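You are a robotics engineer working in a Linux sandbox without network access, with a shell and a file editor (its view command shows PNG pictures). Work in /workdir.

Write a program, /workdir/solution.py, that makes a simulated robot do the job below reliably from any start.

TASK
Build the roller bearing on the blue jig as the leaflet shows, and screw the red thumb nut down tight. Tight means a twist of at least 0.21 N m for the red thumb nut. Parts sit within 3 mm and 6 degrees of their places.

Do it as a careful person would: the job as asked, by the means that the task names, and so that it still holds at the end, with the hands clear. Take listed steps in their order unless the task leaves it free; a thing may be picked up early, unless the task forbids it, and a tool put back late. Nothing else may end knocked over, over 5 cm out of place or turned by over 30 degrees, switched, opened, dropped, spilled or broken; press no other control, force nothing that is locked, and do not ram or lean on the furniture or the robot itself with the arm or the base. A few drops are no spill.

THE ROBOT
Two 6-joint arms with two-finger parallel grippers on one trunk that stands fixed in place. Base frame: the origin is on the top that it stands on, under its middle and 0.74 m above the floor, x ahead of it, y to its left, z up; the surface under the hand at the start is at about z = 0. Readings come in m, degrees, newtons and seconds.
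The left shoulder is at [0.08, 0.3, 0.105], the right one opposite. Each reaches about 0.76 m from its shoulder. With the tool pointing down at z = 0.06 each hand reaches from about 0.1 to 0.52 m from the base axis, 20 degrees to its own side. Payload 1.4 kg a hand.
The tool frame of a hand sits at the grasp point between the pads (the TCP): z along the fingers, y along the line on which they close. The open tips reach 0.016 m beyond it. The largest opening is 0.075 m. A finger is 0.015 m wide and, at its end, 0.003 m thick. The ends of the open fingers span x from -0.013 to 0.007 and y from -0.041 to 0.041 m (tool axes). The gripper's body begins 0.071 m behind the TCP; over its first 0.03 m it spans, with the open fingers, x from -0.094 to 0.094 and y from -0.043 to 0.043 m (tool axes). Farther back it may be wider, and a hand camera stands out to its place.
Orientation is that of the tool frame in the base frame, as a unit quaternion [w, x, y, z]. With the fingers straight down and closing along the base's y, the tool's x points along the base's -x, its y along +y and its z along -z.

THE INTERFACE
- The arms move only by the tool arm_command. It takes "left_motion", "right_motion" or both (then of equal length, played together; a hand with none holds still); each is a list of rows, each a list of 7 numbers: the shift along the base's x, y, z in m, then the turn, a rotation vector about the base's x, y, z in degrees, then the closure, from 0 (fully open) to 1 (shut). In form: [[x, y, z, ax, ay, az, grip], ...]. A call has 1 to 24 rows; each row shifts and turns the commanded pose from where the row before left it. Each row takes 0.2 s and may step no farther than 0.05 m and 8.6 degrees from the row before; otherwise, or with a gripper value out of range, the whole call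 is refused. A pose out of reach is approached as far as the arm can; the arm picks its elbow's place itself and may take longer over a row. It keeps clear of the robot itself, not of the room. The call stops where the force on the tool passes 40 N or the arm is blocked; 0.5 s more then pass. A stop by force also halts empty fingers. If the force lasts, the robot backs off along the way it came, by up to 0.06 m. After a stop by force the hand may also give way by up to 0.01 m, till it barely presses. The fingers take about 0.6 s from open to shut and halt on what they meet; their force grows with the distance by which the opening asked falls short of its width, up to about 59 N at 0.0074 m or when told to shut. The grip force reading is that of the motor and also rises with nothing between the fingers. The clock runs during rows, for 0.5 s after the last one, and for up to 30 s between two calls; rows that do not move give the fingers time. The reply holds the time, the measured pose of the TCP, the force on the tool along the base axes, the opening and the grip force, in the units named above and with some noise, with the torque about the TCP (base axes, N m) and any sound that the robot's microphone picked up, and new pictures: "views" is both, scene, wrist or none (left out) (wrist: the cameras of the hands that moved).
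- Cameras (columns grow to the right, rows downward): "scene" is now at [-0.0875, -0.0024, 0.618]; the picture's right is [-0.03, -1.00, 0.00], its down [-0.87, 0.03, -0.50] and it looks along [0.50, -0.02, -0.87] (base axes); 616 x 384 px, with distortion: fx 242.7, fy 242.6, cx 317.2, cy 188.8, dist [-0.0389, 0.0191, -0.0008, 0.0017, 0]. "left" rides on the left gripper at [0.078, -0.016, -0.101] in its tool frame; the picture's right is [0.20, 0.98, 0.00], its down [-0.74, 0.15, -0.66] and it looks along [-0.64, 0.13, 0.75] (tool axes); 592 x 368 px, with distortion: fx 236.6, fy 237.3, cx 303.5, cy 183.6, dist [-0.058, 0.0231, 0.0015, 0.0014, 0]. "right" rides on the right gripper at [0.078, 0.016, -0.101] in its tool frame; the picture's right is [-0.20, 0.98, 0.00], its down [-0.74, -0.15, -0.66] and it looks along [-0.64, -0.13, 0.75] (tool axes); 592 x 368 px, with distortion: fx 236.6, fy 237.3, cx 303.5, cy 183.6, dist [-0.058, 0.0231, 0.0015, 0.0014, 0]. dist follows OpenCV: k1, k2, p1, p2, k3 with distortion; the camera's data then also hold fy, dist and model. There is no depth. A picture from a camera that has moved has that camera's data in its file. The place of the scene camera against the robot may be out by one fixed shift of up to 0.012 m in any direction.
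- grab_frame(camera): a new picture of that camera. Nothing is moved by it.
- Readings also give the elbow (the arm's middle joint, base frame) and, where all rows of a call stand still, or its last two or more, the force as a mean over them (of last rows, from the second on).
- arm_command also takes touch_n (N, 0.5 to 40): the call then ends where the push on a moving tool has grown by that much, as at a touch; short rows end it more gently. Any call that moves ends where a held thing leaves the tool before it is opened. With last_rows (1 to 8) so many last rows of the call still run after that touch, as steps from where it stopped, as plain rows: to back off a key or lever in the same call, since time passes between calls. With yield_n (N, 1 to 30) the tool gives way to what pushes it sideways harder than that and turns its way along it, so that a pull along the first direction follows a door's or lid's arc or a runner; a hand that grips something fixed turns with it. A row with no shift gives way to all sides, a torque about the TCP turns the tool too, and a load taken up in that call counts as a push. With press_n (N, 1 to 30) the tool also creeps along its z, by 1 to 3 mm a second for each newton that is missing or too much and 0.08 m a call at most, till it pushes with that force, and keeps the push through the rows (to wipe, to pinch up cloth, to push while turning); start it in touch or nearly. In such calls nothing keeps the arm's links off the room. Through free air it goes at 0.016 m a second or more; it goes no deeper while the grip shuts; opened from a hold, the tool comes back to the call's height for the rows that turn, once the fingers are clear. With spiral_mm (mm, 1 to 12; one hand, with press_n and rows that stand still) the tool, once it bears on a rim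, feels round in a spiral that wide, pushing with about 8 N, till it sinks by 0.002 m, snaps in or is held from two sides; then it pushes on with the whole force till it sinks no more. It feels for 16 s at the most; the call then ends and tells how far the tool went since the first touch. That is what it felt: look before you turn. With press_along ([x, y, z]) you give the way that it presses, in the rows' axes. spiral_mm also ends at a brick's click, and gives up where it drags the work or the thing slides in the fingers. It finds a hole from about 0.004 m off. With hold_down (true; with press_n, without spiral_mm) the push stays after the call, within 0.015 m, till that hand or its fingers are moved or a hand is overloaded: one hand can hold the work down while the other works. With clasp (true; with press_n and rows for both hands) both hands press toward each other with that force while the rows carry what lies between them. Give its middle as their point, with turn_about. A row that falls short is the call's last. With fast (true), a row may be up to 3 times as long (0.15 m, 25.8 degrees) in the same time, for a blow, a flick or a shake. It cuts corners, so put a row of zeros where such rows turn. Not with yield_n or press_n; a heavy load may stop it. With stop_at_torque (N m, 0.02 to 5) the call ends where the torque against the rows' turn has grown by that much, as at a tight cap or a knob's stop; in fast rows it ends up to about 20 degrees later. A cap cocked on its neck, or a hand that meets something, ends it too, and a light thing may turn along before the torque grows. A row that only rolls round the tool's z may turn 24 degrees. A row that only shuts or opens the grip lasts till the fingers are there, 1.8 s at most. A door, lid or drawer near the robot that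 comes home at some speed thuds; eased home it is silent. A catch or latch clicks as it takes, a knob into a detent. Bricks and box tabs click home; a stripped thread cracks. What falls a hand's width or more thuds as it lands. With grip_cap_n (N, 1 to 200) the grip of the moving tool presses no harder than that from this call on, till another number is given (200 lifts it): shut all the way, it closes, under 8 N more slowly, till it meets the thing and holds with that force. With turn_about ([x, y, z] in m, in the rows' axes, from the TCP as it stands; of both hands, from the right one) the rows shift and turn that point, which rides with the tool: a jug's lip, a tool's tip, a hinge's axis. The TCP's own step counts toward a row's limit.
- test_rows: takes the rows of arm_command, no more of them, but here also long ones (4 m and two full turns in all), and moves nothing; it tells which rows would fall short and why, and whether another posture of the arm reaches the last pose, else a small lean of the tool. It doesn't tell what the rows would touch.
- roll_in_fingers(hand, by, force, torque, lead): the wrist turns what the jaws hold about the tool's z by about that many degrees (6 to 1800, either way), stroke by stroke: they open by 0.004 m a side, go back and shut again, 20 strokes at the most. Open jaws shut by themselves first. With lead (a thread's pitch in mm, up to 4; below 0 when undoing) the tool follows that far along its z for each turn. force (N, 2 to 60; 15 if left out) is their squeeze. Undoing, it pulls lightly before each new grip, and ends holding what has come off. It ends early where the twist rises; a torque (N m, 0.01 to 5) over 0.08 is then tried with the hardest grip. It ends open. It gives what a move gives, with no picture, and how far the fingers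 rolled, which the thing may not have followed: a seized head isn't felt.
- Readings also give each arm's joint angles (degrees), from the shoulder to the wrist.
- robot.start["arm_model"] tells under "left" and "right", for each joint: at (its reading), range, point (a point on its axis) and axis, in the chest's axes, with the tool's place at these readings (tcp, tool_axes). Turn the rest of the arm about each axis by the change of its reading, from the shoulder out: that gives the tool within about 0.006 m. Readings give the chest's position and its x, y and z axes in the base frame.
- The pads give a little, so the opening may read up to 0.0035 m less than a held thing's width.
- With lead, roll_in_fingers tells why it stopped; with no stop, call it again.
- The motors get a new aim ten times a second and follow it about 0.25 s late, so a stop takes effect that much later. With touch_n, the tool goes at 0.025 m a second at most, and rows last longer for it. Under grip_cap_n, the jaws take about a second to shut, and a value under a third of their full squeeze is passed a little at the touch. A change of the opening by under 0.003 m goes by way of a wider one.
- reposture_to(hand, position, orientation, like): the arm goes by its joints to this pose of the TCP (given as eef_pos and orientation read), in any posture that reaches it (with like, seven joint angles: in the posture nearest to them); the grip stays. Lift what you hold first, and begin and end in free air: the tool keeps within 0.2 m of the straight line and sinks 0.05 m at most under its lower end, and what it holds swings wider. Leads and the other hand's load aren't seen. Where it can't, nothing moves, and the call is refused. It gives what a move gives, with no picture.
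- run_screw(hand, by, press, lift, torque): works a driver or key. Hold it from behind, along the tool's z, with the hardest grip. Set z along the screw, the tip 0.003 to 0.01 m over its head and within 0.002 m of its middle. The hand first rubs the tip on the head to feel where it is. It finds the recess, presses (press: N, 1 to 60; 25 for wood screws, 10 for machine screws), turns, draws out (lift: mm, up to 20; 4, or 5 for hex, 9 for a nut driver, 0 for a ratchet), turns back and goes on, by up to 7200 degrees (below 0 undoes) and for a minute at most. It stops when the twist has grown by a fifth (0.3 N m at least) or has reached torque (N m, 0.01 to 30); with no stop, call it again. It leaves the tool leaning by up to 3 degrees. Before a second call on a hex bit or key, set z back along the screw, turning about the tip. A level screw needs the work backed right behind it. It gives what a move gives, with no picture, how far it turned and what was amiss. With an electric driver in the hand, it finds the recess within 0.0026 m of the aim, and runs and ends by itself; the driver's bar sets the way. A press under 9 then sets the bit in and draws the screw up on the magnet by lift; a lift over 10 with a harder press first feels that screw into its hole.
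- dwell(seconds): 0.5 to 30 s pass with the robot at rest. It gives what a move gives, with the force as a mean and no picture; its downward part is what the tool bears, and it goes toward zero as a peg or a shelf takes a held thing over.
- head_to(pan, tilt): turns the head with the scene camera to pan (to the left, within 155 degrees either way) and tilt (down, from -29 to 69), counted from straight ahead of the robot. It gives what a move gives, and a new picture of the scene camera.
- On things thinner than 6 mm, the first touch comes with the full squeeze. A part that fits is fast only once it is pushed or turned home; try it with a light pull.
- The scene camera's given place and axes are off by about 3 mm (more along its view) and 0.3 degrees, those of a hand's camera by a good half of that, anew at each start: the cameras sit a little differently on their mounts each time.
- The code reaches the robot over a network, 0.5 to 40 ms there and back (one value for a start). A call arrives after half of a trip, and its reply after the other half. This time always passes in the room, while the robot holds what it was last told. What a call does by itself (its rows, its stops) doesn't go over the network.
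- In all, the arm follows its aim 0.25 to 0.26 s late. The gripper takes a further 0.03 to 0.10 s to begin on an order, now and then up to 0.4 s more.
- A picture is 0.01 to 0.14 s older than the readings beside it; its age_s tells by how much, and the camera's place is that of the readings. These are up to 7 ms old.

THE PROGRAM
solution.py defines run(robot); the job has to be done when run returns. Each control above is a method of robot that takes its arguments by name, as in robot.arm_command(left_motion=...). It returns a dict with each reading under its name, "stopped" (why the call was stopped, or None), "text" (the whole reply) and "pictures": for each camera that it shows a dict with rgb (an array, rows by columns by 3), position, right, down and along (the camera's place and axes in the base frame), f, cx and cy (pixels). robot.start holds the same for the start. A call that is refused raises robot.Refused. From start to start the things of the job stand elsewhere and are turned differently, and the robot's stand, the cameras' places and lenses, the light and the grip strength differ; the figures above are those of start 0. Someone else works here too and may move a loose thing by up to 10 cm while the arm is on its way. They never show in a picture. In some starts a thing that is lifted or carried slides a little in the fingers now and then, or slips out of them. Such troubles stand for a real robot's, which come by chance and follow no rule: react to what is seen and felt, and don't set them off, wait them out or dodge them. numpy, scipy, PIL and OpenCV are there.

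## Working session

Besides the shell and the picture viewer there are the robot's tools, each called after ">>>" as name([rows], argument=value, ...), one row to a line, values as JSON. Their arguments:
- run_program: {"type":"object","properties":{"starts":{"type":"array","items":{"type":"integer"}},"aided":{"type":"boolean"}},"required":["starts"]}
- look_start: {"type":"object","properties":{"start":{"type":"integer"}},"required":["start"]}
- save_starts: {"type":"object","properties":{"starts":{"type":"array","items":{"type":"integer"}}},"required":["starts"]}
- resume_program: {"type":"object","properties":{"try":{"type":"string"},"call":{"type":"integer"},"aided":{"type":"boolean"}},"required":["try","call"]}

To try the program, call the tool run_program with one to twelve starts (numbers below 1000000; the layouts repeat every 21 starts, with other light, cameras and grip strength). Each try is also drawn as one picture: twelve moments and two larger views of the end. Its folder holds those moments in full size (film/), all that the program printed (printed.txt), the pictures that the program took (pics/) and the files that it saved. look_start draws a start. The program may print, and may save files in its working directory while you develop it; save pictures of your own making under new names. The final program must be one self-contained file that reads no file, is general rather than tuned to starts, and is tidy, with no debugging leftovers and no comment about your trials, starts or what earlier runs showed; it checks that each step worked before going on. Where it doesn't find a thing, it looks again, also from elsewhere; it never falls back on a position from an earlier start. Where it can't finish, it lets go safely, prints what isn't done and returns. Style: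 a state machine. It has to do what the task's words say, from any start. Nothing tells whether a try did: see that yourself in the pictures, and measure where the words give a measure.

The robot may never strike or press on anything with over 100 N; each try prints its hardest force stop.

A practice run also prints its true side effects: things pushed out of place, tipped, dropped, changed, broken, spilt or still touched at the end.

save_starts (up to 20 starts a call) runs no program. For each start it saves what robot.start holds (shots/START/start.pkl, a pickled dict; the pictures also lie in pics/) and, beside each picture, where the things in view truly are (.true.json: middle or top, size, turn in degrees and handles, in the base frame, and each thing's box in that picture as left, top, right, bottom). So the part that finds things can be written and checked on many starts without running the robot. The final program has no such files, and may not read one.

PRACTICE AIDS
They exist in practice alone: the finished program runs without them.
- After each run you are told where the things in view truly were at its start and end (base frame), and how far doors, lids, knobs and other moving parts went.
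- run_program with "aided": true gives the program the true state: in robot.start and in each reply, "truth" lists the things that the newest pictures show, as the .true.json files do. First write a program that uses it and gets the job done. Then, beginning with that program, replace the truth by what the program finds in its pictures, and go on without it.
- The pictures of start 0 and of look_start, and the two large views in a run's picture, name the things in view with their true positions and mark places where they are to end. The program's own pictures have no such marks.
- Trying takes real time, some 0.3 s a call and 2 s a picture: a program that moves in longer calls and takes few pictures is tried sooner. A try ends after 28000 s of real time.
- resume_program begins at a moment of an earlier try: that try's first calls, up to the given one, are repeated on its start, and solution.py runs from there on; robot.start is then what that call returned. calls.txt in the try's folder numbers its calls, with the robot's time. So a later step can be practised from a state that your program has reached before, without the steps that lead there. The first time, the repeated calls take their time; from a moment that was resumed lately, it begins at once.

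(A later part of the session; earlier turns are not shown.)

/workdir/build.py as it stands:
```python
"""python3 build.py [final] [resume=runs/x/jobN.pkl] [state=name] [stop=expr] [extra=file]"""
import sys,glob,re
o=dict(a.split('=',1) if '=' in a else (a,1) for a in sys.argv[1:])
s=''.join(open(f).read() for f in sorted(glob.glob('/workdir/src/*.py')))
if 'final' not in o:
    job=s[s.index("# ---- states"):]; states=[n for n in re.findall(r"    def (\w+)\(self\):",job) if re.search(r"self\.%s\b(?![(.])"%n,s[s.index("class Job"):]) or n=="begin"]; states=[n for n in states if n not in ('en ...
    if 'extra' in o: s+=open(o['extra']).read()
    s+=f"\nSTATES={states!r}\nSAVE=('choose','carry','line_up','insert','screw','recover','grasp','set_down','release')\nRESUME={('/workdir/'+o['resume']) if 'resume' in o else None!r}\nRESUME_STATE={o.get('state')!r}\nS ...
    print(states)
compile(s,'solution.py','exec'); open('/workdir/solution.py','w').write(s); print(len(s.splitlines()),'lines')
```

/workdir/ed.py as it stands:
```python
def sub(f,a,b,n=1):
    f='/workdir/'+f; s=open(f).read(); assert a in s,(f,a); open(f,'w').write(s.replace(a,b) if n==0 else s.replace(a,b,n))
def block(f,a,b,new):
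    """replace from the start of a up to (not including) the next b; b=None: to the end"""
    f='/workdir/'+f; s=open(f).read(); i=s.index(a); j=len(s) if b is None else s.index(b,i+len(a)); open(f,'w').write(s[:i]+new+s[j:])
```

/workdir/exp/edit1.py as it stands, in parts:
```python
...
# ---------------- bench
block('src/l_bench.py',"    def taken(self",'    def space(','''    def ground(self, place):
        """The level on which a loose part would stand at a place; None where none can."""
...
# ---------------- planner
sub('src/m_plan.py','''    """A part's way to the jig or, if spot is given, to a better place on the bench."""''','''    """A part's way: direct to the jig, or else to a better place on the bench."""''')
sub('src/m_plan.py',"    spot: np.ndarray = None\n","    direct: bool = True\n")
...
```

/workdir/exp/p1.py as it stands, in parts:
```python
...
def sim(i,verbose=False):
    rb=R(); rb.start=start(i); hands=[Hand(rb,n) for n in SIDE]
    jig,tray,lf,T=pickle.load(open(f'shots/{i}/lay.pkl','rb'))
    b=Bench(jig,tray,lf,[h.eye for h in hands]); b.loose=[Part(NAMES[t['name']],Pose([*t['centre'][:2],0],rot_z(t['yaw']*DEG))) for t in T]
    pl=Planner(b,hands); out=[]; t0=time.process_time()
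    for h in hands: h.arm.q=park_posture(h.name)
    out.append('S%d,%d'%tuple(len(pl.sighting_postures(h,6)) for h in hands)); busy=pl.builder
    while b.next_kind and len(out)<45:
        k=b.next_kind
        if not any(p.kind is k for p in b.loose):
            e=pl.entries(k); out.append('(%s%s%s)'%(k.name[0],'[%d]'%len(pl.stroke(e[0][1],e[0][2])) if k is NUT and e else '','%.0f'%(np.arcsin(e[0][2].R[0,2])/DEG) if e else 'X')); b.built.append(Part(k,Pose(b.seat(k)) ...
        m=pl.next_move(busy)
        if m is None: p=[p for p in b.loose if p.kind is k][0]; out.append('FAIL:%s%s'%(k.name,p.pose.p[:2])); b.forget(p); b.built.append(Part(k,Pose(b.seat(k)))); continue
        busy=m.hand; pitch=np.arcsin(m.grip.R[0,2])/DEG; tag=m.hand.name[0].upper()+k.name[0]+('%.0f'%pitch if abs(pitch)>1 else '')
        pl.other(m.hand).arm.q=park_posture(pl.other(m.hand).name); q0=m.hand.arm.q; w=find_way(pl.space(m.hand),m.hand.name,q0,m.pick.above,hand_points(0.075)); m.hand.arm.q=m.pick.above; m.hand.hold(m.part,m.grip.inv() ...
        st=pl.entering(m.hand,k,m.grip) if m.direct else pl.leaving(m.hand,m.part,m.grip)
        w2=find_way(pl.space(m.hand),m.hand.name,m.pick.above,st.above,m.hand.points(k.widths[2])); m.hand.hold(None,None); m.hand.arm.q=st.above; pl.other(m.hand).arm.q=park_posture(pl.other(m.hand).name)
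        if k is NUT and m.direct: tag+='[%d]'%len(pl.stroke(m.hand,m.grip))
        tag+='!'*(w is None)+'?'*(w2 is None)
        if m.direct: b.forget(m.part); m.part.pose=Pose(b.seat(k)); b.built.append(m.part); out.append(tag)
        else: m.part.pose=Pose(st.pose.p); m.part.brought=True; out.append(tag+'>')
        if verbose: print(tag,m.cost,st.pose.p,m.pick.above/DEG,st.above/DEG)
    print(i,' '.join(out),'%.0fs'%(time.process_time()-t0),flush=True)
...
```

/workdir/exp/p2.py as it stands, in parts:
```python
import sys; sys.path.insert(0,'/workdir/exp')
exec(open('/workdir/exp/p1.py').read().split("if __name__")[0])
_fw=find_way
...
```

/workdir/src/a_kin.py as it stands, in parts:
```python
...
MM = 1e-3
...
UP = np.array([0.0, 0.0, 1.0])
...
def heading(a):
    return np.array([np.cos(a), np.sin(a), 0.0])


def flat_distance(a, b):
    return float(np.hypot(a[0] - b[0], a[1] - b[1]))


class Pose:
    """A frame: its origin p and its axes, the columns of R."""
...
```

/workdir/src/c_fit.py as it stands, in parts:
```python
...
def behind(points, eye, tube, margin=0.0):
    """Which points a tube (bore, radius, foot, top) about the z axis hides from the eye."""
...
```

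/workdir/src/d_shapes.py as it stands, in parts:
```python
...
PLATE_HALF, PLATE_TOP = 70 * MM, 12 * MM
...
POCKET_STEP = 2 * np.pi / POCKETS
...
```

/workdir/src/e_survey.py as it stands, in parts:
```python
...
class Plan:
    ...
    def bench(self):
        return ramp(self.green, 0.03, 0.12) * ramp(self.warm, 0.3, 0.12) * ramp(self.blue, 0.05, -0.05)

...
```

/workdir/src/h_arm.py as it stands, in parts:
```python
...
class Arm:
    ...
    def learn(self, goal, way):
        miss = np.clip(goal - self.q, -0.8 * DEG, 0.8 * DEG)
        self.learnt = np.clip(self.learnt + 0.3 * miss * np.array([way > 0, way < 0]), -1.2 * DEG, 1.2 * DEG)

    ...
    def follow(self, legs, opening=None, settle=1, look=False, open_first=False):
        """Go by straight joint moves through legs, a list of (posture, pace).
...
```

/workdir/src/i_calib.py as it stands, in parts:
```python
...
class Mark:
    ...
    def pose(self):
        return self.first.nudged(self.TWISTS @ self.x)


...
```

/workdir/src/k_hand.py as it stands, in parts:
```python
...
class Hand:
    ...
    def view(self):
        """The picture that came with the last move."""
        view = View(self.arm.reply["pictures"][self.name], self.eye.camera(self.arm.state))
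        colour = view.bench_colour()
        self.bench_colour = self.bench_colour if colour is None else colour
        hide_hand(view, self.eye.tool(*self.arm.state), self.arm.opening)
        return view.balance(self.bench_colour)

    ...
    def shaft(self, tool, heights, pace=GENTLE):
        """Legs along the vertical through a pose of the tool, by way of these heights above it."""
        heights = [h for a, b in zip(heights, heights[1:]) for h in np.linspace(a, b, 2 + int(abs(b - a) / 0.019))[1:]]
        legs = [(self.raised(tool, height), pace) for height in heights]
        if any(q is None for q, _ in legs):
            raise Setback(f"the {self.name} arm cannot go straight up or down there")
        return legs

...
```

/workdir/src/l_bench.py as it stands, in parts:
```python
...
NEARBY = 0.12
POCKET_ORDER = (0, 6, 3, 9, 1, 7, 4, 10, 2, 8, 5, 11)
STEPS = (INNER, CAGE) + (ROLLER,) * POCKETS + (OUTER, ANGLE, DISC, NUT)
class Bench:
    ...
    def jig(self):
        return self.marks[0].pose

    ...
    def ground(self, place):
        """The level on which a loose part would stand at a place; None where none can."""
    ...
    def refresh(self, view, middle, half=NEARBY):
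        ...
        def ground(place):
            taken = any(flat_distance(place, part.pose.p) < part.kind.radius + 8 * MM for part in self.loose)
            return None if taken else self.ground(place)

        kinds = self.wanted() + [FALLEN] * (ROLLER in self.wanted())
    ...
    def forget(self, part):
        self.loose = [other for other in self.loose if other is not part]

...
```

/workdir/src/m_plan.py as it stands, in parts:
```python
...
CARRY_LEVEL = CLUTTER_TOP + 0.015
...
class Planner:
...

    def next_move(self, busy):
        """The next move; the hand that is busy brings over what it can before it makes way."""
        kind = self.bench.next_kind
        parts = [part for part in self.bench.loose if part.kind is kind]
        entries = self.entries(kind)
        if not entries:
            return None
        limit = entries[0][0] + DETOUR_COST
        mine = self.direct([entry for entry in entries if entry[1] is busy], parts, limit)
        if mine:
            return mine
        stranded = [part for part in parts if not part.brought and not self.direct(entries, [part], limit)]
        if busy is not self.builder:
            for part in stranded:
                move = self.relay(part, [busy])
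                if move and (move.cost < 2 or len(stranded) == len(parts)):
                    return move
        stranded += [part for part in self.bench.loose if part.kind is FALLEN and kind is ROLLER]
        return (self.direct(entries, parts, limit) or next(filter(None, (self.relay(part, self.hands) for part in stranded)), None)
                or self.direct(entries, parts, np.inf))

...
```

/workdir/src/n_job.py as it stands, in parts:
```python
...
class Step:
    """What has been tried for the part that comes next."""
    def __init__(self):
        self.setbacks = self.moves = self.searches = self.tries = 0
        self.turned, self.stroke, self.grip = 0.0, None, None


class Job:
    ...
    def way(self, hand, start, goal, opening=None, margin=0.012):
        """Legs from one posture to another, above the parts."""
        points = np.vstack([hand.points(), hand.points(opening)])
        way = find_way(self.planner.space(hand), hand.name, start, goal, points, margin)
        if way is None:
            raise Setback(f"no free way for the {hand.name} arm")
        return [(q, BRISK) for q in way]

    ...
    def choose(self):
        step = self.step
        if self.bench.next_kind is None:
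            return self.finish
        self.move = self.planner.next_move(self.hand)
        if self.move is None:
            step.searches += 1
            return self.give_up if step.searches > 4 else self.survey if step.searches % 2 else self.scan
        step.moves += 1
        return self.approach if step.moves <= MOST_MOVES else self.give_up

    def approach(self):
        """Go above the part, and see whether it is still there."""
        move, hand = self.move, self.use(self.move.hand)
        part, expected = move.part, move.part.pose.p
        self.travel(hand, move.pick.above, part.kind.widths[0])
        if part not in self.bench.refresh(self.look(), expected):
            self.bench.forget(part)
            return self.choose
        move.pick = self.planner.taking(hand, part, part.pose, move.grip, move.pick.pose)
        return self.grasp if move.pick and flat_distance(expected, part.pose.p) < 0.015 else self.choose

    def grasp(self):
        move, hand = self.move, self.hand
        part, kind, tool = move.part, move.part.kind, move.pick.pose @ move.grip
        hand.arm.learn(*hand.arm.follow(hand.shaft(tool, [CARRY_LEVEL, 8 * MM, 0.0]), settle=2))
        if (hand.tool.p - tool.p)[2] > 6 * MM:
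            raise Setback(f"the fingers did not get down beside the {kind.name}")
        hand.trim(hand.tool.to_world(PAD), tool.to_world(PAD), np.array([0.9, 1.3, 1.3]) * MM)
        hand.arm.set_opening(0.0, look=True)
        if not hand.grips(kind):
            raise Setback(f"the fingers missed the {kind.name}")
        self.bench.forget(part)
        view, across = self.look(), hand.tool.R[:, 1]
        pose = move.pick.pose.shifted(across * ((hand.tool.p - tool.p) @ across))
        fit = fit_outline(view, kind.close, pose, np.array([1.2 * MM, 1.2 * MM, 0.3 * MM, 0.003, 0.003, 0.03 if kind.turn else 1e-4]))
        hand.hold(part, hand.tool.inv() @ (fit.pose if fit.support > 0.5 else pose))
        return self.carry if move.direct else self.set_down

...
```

```bash
cd /workdir && grep -v "miss \|fit sight\|look bias\|swung\|left 3 p\|right 3 p\|watch_built" runs/025_start1/trace.txt | cut -c1-200 | awk 'NR>38' | head -120
```

```text
[266  641.3]     arm_command left 1 p [192.4 -40.8  31.4] w 13.3 F [1.3, -0.7, 2.3] T -0.03 2.3s
[266  641.3]       fit grasp held_roller_shape sup 0.86 n 24 d [-0.02  1.85 -0.12] [-0.03  0.02 -0.  ]
[266  641.3]       held [ 2.73  0.5  28.14] [  0.31  -0.04 -57.29] vs plan [ 2.9   0.48 -3.86]
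[266  641.3] == carry 10
[267  647.0]     arm_command left 24 p [336.8 153.5  84.2] w 13.3 F [1.6, -0.8, 0.6] T 0.02 7.5s
[268  648.6]     arm_command left 5 p [339.  152.2  75.5] w 13.3 F [-0.1, 0.1, -0.1] T -0.04 3.2s
[268  648.6] == line_up 10
[268  648.6]       fit measure_held held_roller_shape sup 0.86 n 24 d [ 0.28  0.16 -0.09] [ 0.03 -0.19  0.  ]
[276  657.9] == insert 10
[277  660.2]     arm_command left 9 p [336.3 152.4  65.6] w 13.3 F [0.6, -0.3, 4.0] T 0.01 3.8s
[278  662.4]     arm_command left 8 p [339.4 151.9  75.5] w 13.3 F [0.7, 0.2, -1.1] T 0.0 4.2s
[278  662.4] == line_up 10
[278  662.4]       fit measure_held held_roller_shape sup 0.89 n 25 d [ 0.01  0.   -0.02] [-0.02 -0.07  0.  ]
[282  667.2] == insert 10
[283  669.6]     arm_command left 9 p [337.1 152.8  65.5] w 13.3 F [0.1, 0.7, 5.4] T 0.0 3.8s
[284  671.8]     arm_command left 8 p [340.7 151.   78.2] w 13.3 F [1.1, -0.2, -1.0] T -0.02 4.2s
[284  671.8] == line_up 10
[284  671.8]       fit measure_held held_roller_shape sup 0.96 n 27 d [ 0.12  0.07 -0.24] [ 0.1  -0.18  0.  ]
[286  674.4] == insert 10
[287  677.0]     arm_command left 10 p [337.7 151.5  65.4] w 13.3 F [0.2, 0.8, 4.1] T 0.01 4.4s
[288  679.2]     arm_command left 8 p [339.9 150.7  75.3] w 13.3 F [0.4, -0.3, -1.2] T 0.0 4.3s
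[288  679.2] == line_up 10
[288  679.2]       fit measure_held held_roller_shape sup 0.86 n 24 d [-0.03 -0.02  0.09] [-0.07  0.06 -0.  ]
[290  681.8] == insert 10
[291  684.1]     arm_command left 9 p [340.  152.   56.1] w 13.3 F [0.4, -0.4, -0.4] T -0.02 3.6s
[291  684.1] == release 10
[292  686.5]     arm_command left 8 p [337.  151.5 107.5] w 19.6 F [-1.4, -0.5, -0.7] T 0.01 3.9s
[292  686.5] == inspect 10
[292  686.5]       fit seated roller_shape sup 1.00 n 24 d [ 2.56  0.72 -0.07] [-0.01  0.01 -0.  ]
[292  686.5] == press 10
[293  692.6]     arm_command left 11 p [341.6 145.1 115. ] w 0.0 F [0.8, 0.2, -1.5] T 0.01 6.6s
[294  696.0]     arm_command left 13 p [338.6 150.1  58.4] w 0.0 F [2.1, -1.6, 10.5] T -0.01 4.5s
[295  697.7]     arm_command left 6 p [337.9 148.  107.5] w 0.0 F [-1.0, 1.1, -1.9] T -0.04 2.7s
[295  697.7] == choose 11
[295  697.7]    built [('inn', array([ 0.78, -0.42]), 0.1), ('cag', array([ 0.37, -0.15]), 0.0)] jig [314.37 116.4    0.  ] -0.5
[295  697.7]    move ('left', 'fallen roller', array([318.3 , 232.14,   0.  ]), 'pitch 40', 'cost 0.04', 'q', array([-21.17, -26.59,  50.76,  26.71,  14.77, -16.51]), 'direct', False) cpu 0.6
[295  697.7] == approach 11
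[296  701.0]     arm_command left 10 p [319.2 231.1  84.5] w 32.0 F [0.4, 0.0, 0.3] T -0.03 4.5s
[296  701.0] == grasp 11
[297  704.7]     arm_command left 8 p [316.  236.2  19.5] w 32.0 F [0.2, 0.2, 1.0] T -0.05 3.1s
[302  710.2]     arm_command left 1 p [317.6 234.4  20.9] w 13.6 F [0.5, -0.1, 0.5] T -0.05 2.3s
[302  710.2]       fit grasp fallen_roller_shape sup 1.00 n 11 d [-0.61  0.38 -0.38] [-0.01  0.15 -1.33]
[302  710.2]       held [ 7.6   0.46 19.56] [-37.44  -0.1  -43.37] vs plan [0.86 0.6  0.94]
[302  710.2] == set_down 11
[303  714.4]     arm_command left 17 p [331.2 262.8  81.2] w 13.6 F [-0.6, -0.2, -1.1] T 0.02 6.7s
[304  718.4]     arm_command left 10 p [328.2 260.4  25.9] w 13.6 F [-1.0, 0.9, -0.1] T 0.02 5.0s
[305  721.2]     arm_command left 10 p [325.  259.5  91. ] w 25.3 F [-0.4, -0.1, 0.0] T -0.01 2.6s
[305  721.2] == choose 11
[305  721.2]    built [('inn', array([ 0.78, -0.42]), 0.1), ('cag', array([ 0.37, -0.15]), 0.0)] jig [314.37 116.4    0.  ] -0.5
[305  721.2]    move ('left', 'roller', array([362.83, 128.5 ,  12.  ]), 'pitch 0', 'cost 0.26', 'q', array([-25.58,  26.11, -13.12,  75.24,  -0.73, -23.51]), 'direct', True) cpu 0.4
[305  721.2] == approach 11
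[306  724.1]     arm_command left 9 p [369.6 124.7 104. ] w 31.5 F [0.4, -0.5, -0.2] T 0.01 3.9s
[306  724.1] == grasp 11
[307  728.7]     arm_command left 10 p [353.1 138.6  58.6] w 31.6 F [1.9, -1.1, 10.0] T -0.02 4.6s
[307  728.7] PRINT Setback: the fingers did not get down beside the roller
[307  728.7] == recover 11
[308  731.1]     arm_command left 8 p [354.  138.7 109.6] w 37.3 F [0.1, -0.2, 0.5] T 0.03 4.2s
[308  731.1] == choose 11
[308  731.1]    built [('inn', array([ 0.78, -0.42]), 0.1), ('cag', array([ 0.37, -0.15]), 0.0)] jig [314.3  116.45   0.  ] -0.5
[308  731.1]    move ('left', 'roller', array([324.68, 256.73,   0.  ]), 'pitch 0', 'cost 0.24', 'q', array([-7.25,  9.65, 11.37, 67.25, -0.74, -5.15]), 'direct', True) cpu 0.4
[308  731.1] == approach 11
[309  735.9]     arm_command left 6 p [334.6 260.   90.1] w 32.4 F [1.1, -1.4, 0.9] T 0.03 5.2s
[309  735.9] == grasp 11
[310  739.4]     arm_command left 8 p [328.4 260.2  30.8] w 32.4 F [-0.7, -0.2, 0.4] T 0.0 3.3s
[312  741.4]     arm_command left 1 p [329.1 260.2  32.8] w 13.6 F [1.4, 0.2, 2.0] T 0.02 2.3s
[312  741.4]       fit grasp held_roller_shape sup 0.90 n 28 d [-1.52  0.17 -0.41] [-0.01 -0.11  0.  ]
[312  741.4]       held [ 1.64  0.18 32.43] [ -0.31  -0.01 -57.29] vs plan [1.47 0.18 0.43]
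[312  741.4] == carry 11
[313  746.9]     arm_command left 23 p [320.9 153.3  79.5] w 13.6 F [2.3, 0.1, 0.5] T 0.01 8.1s
[313  746.9] == line_up 11
[313  746.9]       fit measure_held held_roller_shape sup 0.94 n 29 d [ 0.27  0.83 -0.19] [ 0.3  -0.12  0.01]
[316  750.2]     arm_command left 1 p [321.5 155.2  78.6] w 13.6 F [-0.1, -0.7, -0.3] T 0.02 2.2s
[316  750.2]       fit measure_held held_roller_shape sup 0.94 n 29 d [ 0.06  0.06 -0.14] [0.1 0.  0. ]
[319  753.9] == insert 11
[320  756.3]     arm_command left 9 p [319.8 154.7  61.1] w 13.6 F [1.1, -1.1, 0.2] T 0.05 4.2s
[320  756.3] == release 11
[321  758.7]     arm_command left 8 p [318.  154.3 109.4] w 19.5 F [-0.5, 0.2, -0.6] T -0.01 3.8s
[321  758.7] == inspect 11
[321  758.7]       fit seated roller_shape sup 0.73 n 16 d [ 0.18 -0.32 -0.09] [-0.  0.  0.]
[321  758.7] == choose 12
[321  758.7]    built [('inn', array([ 0.78, -0.42]), 0.1), ('cag', array([0.33, 0.28]), -2.5)] jig [314.33 116.41   0.  ] -0.5
[321  758.7]    move ('left', 'roller', array([349.89, 133.45,  12.  ]), 'pitch 0', 'cost 0.13', 'q', array([-23.05,  19.57,  -3.85,  72.56,  -0.73, -50.96]), 'direct', True) cpu 0.5
[321  758.7] == approach 12
[322  761.4]     arm_command left 7 p [357.1 131.5 102.7] w 32.6 F [-0.6, 0.4, -0.6] T 0.02 3.7s
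[322  761.4] == grasp 12
[323  764.8]     arm_command left 8 p [348.7 136.4  58.4] w 32.6 F [2.2, -0.1, 10.2] T 0.02 4.3s
[323  764.8] PRINT Setback: the fingers did not get down beside the roller
[323  764.8] == recover 12
[324  767.2]     arm_command left 8 p [349.  135.1 110. ] w 38.3 F [0.7, -1.1, 0.2] T 0.01 4.7s
[324  767.2] == choose 12
[324  767.2]    built [('inn', array([ 0.78, -0.42]), 0.1), ('cag', array([0.33, 0.28]), -2.5)] jig [314.34 116.37   0.  ] -0.5
[324  767.2]    move ('left', 'roller', array([349.41, 134.85,  12.  ]), 'pitch 0', 'cost 0.13', 'q', array([-22.88,  19.35,  -3.5 ,  72.47,  -0.73, -50.79]), 'direct', True) cpu 0.8
[324  767.2] == approach 12
[325  772.4]     arm_command left 4 p [360.1 134.9 104.3] w 32.5 F [2.2, -0.6, 1.6] T -0.03 5.6s
[325  772.4] == grasp 12
[326  776.5]     arm_command left 9 p [348.9 139.2  58.2] w 32.3 F [0.5, 2.2, 11.9] T 0.05 5.8s
[326  776.5] PRINT Setback: the fingers did not get down beside the roller
[326  776.5] == recover 12
[327  778.7]     arm_command left 8 p [348.2 140.  111.1] w 38.0 F [1.0, 0.7, -0.5] T 0.0 4.9s
[327  778.7] == choose 12
[327  778.7]    built [('inn', array([ 0.78, -0.42]), 0.1), ('cag', array([0.33, 0.28]), -2.5)] jig [314.33 116.36   0.  ] -0.5
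[327  778.7]    move ('left', 'roller', array([349.45, 134.62,  12.  ]), 'pitch 0', 'cost 0.13', 'q', array([-22.91,  19.38,  -3.51,  72.48,  -0.73, -50.82]), 'direct', True) cpu 0.6
[327  778.7] == approach 12
[328  783.3]     arm_command left 4 p [359.2 135.7  97.6] w 32.4 F [1.5, 0.4, -0.1] T 0.02 5.0s
[328  783.3] == grasp 12
[329  787.5]     arm_command left 9 p [350.6 138.6  58.2] w 32.3 F [1.1, 1.6, 12.4] T 0.01 4.7s
[329  787.5] PRINT Setback: the fingers did not get down beside the roller
[329  787.5] == recover 12
[330  789.9]     arm_command left 8 p [351.7 138.2 108.8] w 38.3 F [1.0, -0.1, -0.6] T -0.01 4.8s
[330  789.9] == choose 12
[330  789.9]    built [('inn', array([ 0.78, -0.42]), 0.1), ('cag', array([0.33, 0.28]), -2.5)] jig [314.33 116.34   0.  ] -0.5
[330  789.9]    move ('left', 'roller', array([349.84, 133.92,  12.  ]), 'pitch 0', 'cost 0.13', 'q', array([-22.98,  19.53,  -3.68,  72.53,  -0.73, -50.9 ]), 'direct', True) cpu 0.4
[330  789.9] == approach 12
[331  794.7]     arm_command left 4 p [358.2 132.6  93.8] w 32.3 F [-0.9, 0.9, -0.2] T 0.04 5.4s
[331  794.7] == grasp 12
[332  798.3]     arm_command left 9 p [349.5 138.   58.1] w 32.3 F [0.6, 0.7, 13.5] T 0.01 4.8s
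[332  798.3] PRINT Setback: the fingers did not get down beside the roller
[332  798.3] == recover 12
[333  800.5]     arm_command left 8 p [349.8 137.3 110.1] w 38.2 F [-0.3, 0.3, 0.6] T 0.02 4.5s
[333  800.5] == choose 12
```

```bash
cd /workdir && python3 - <<'EOF'
from ed import *
sub('src/l_bench.py','''            return None if taken else self.ground(place)
''','''            hidden = behind((place + UP * 0.02 - self.jig.p)[None], view.pose.p - self.jig.p, BEARING)[0]
            return None if taken or hidden else self.ground(place)
''')
sub('src/l_bench.py',"POCKET_ORDER = ","BEARING = (0.0, 46 * MM, PLATE_TOP, 46 * MM)\nPOCKET_ORDER = ")
sub('src/m_plan.py','''    def next_move(self, busy):
        """The next move; the hand that is busy brings over what it can before it makes way."""
        kind = self.bench.next_kind
        parts = [part for part in self.bench.loose if part.kind is kind]
''','''    def next_move(self, busy, shunned):
        """The next move; the hand that is busy brings over what it can before it makes way.

        Parts at the shunned places are left alone.
        """
        kind = self.bench.next_kind
        loose = [part for part in self.bench.loose if all(flat_distance(part.pose.p, place) > 0.01 for place in shunned)]
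        parts = [part for part in loose if part.kind is kind]
''')
sub('src/m_plan.py',"stranded += [part for part in self.bench.loose if","stranded += [part for part in loose if")
sub('src/n_job.py',"        self.turned, self.stroke, self.grip = 0.0, None, None\n","        self.missed = []\n        self.turned, self.stroke, self.grip = 0.0, None, None\n")
sub('src/n_job.py',"self.planner.next_move(self.hand)\n        if self.move is None:\n","self.planner.next_move(self.hand, step.missed[1:] if step.searches < 2 else [])\n        if self.move is None:\n")
sub('src/n_job.py',"        hand.arm.learn(*hand.arm.follow(hand.shaft(tool, [CARRY_LEVEL, 8","        self.step.missed.append(part.pose.p)\n        hand.arm.learn(*hand.arm.follow(hand.shaft(tool, [CARRY_LEVEL, 8")
sub('src/n_job.py',"        self.bench.forget(part)\n        view, across","        self.step.missed.pop()\n        self.bench.forget(part)\n        view, across")
sub('exp/p1.py',"next_move(busy)","next_move(busy,[])")
EOF
cat > exp/x_p.py <<'EOF'
POCKET_ORDER=(0,1,4,5,6,7,8,10,2,3,9,11)
def PATCH(job):
    job.step=Step(); job.bench.built=job.bench.built[:10]
    job.bench.built[1].pose=Pose([0.3*MM,-0.2*MM,12*MM])
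    for k,p in zip(POCKET_ORDER,job.bench.built[2:]): p.pose=Pose(heading(k*POCKET_STEP)*37*MM+UP*17*MM)
EOF
python3 build.py resume=runs/013_start1/job248.pkl extra=exp/x_p.py stop="len(job.bench.built)>=15"
```

```text
['begin', 'survey', 'scan', 'choose', 'approach', 'grasp', 'set_down', 'carry', 'line_up', 'insert', 'screw', 'regrip', 'release', 'inspect', 'press', 'recover', 'finish', 'give_up']
2361 lines
```

>>> resume_program(try="013_start1", call=248, aided=true)

```text
start 1: the program ran to its end; ended at 929 s after 105 calls; force stops 0; side effects: none; picture: runs/026_start1/film.png
truly, at the start (base frame, m): bearing roller middle [0.2, -0.022, 0.013], turned 37.0 degrees; bearing roller middle [0.229, 0.047, 0.013], turned 94.0 degrees; bearing roller middle [0.439, -0.025, 0.013], turned 6.0 degrees; bearing roller middle [0.551, -0.164, 0.013], turned 70.0 degrees; bearing roller middle [0.398, -0.084, 0.013], turned 27.0 degrees; bearing roller middle [0.108, 0.003, 0.013], turned 28.0 degrees; bearing roller middle [0.115, 0.147, 0.013], turned -97.0 degrees; bearing roller middle [0.411, -0.265, 0.013], turned -48.0 degrees; bearing roller middle [0.24, -0.23, 0.013], turned 154.0 degrees; bearing roller middle [0.297, 0.017, 0.013], turned -137.0 degrees; bearing roller middle [0.158, -0.03, 0.013], turned 67.0 degrees; bearing roller middle [0.402, -0.215, 0.013], turned -143.0 degrees; ribbed inner ring middle [0.194, 0.2, 0.016], turned -9.0 degrees; brass cage middle [0.35, 0.315, 0.013], turned -83.0 degrees; wide outer ring middle [0.374, 0.475, 0.018], turned 77.0 degrees; thin angle ring middle [0.221, 0.383, 0.007], turned 82.0 degrees
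truly, at the end (base frame, m): bearing roller middle [0.321, 0.083, 0.03], turned -105.0 degrees; bearing roller middle [0.288, 0.101, 0.03], turned 2.0 degrees; bearing roller middle [0.339, 0.088, 0.03], turned -97.0 degrees; bearing roller middle [0.288, 0.138, 0.03], turned -175.0 degrees; bearing roller middle [0.301, 0.152, 0.031], turned 12.0 degrees; bearing roller middle [0.352, 0.138, 0.03], turned 120.0 degrees; bearing roller middle [0.357, 0.12, 0.03], turned -56.0 degrees; bearing roller middle [0.339, 0.151, 0.03], turned 116.0 degrees; bearing roller middle [0.375, 0.17, 0.019], turned -2.0 degrees; bearing roller middle [0.281, 0.119, 0.03], turned 140.0 degrees; bearing roller middle [0.32, 0.157, 0.03], turned 122.0 degrees; bearing roller middle [0.302, 0.088, 0.03], turned -115.0 degrees; ribbed inner ring middle [0.32, 0.12, 0.028], turned 35.0 degrees; brass cage middle [0.32, 0.12, 0.025], turned -120.0 degrees; thin angle ring middle [0.221, 0.383, 0.007], turned 82.0 degrees; clamp disc middle [0.446, 0.068, 0.005], turned 135.0 degrees
Not done: roller, outer ring, angle ring, clamp disc, thumb nut
calls 353 built 13
```

```bash
cd /workdir; ls; wc -l src/*.py; grep -v "miss \|fit sight\|look bias\|swung\|left 3 p\|right 3 p\|watch_built" runs/026_start1/trace.txt | tail -60
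```

```text
bak
build.py
callno.py
dev.py
ed.py
exp
mont.py
pics
runs
shots
solution.py
src
start0
v
   200 src/a_kin.py
    76 src/b_view.py
   167 src/c_fit.py
   199 src/d_shapes.py
   107 src/e_survey.py
    40 src/f_body.py
   104 src/g_space.py
   139 src/h_arm.py
   130 src/i_calib.py
   118 src/j_parts.py
   144 src/k_hand.py
   155 src/l_bench.py
   260 src/m_plan.py
   408 src/n_job.py
  2247 total
[330  841.3] == insert 12
[331  843.9]     arm_command right 10 p [313.7  95.3  68.4] w 13.3 F [0.8, 1.8, -0.4] T 0.02 4.4s
[331  843.9] == release 12
[332  846.5]     arm_command right 9 p [313.7  94.  118.9] w 19.2 F [-1.2, -1.7, -0.9] T -0.03 4.3s
[332  846.5] == inspect 12
[332  846.5]       fit seated roller_shape sup 1.00 n 24 d [0.11 0.64 0.03] [ 0. -0.  0.]
[332  846.5] == choose 13
[332  846.5]    built [('inn', array([ 0.16, -0.89]), 0.1), ('cag', array([ 0.35, -0.5 ]), 0.7)] jig [314.31 116.47   0.  ] -0.4
[332  846.5]    move None cpu 0.4
[332  846.5] == survey 13
[333  852.7]     arm_command right 24 p [ 106.  -594.5  152.3] w 74.9 F [0.0, -2.0, 1.5] T -0.05 5.5s
[335  855.4]     head_to {'pan': 0, 'tilt': 62}
[336  857.0]     head_to {'pan': 45, 'tilt': 62}
[337  859.0]     head_to {'pan': -45, 'tilt': 62}
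[337  859.0] == choose 13 [('out', 369, 471), ('cla', 440, 64), ('thu', 464, -196), ('ang', 216, 381)]
[337  859.0]    built [('inn', array([ 0.16, -0.89]), 0.1), ('cag', array([ 0.35, -0.5 ]), 0.7)] jig [314.2  116.71   0.  ] -0.3
[337  859.0]    move None cpu 0.4
[337  859.0] == scan 13
[338  872.5]     arm_command left 24 p [337.6  32.1 131.8] w 75.0 F [-2.4, 1.8, -2.0] T -0.05 10.8s
[339  875.0]     arm_command left 10 p [  89.3 -119.6  118.1] w 75.0 F [0.2, 1.3, -0.1] T -0.02 3.8s
[339  875.0] == choose 13
[339  875.0]    built [('inn', array([ 0.16, -0.89]), 0.1), ('cag', array([ 0.35, -0.5 ]), 0.7)] jig [314.19 116.7    0.  ] -0.3
[339  875.0]    move ('right', 'roller', array([  39.05, -446.92,    0.  ]), 'pitch -10', 'cost 1.89', 'q', array([-100.46,   -6.46,   32.58,   71.41,    2.8 ,    3.52]), 'direct', True) cpu 0.3
[339  875.0] == approach 13
[340  883.0]     arm_command left 24 p [221.1 569.1 149.6] w 75.0 F [0.6, 1.5, 0.6] T 0.04 6.9s
[341  885.1]     arm_command left 7 p [  4.4 573.7 150.6] w 75.0 F [-0.1, 2.4, 1.0] T 0.01 2.2s
[342  887.1]     arm_command right 7 p [  40.3 -460.7   81.8] w 31.3 F [-0.9, -0.7, -0.5] T 0.0 3.1s
[342  887.1] == choose 13
[342  887.1]    built [('inn', array([ 0.16, -0.89]), 0.1), ('cag', array([ 0.35, -0.5 ]), 0.7)] jig [314.19 116.7    0.  ] -0.3
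[342  887.1]    move None cpu 0.6
[342  887.1] == survey 13
[343  890.6]     arm_command right 4 p [  12.2 -576.9  152.5] w 74.8 F [0.5, 1.4, -1.4] T -0.01 3.1s
[344  892.1]     head_to {'pan': 0, 'tilt': 62}
[345  893.7]     head_to {'pan': 45, 'tilt': 62}
[346  895.8]     head_to {'pan': -45, 'tilt': 62}
[346  895.8] == choose 13 [('out', 369, 471), ('ang', 215, 381), ('cla', 440, 64), ('thu', 464, -195), ('rol', 415, 513)]
[346  895.8]    built [('inn', array([ 0.16, -0.89]), 0.1), ('cag', array([ 0.35, -0.5 ]), 0.7)] jig [314.1  116.93   0.  ] -0.3
[346  895.8]    move ('left', 'roller', array([414.99, 513.2 ,   0.  ]), 'pitch 0', 'cost 0.09', 'q', array([ 32.86,  45.27, -41.41,  84.41,  -0.72,  -9.89]), 'direct', True) cpu 0.3
[346  895.8] == approach 13
[347  906.0]     arm_command left 15 p [420.7 512.2  88.9] w 32.0 F [0.2, -0.1, -0.6] T 0.0 9.7s
[347  906.0] == choose 13
[347  906.0]    built [('inn', array([ 0.16, -0.89]), 0.1), ('cag', array([ 0.35, -0.5 ]), 0.7)] jig [314.1  116.93   0.  ] -0.3
[347  906.0]    move None cpu 0.3
[347  906.0] == scan 13
[348  911.8]     arm_command left 22 p [  91.9 -120.5  122.3] w 75.0 F [0.3, -2.0, 0.6] T -0.01 6.7s
[348  911.8] == choose 13
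[348  911.8]    built [('inn', array([ 0.16, -0.89]), 0.1), ('cag', array([ 0.35, -0.5 ]), 0.7)] jig [314.08 116.92   0.  ] -0.3
[348  911.8]    move ('right', 'roller', array([  42.41, -445.13,    0.  ]), 'pitch -10', 'cost 1.90', 'q', array([-99.74,  -6.99,  33.04,  71.47,   2.93,   4.28]), 'direct', True) cpu 0.5
[348  911.8] == approach 13
[349  920.4]     arm_command left 24 p [220.9 568.2 149.1] w 75.0 F [1.0, 3.3, 1.4] T 0.04 7.5s
[350  922.4]     arm_command left 7 p [  6.7 574.6 150.9] w 75.0 F [-0.5, 2.9, 1.5] T -0.02 2.1s
[351  924.3]     arm_command right 7 p [  46.2 -460.3   81.7] w 32.0 F [0.3, -0.2, -1.2] T 0.01 3.2s
[351  924.3] == choose 13
[351  924.3]    built [('inn', array([ 0.16, -0.89]), 0.1), ('cag', array([ 0.35, -0.5 ]), 0.7)] jig [314.08 116.92   0.  ] -0.3
[351  924.3]    move None cpu 0.4
[351  924.3] == give_up 13
[352  927.8]     arm_command right 6 p [  46.7 -461.3  110.2] w 44.0 F [0.8, -1.4, -0.1] T -0.01 2.9s
[353  929.2]     arm_command right 4 p [  13.4 -577.7  153.4] w 75.0 F [-0.3, 1.4, -0.1] T -0.02 1.7s
[353  929.2] PRINT Not done: roller, outer ring, angle ring, clamp disc, thumb nut
[353  929.2] end
```

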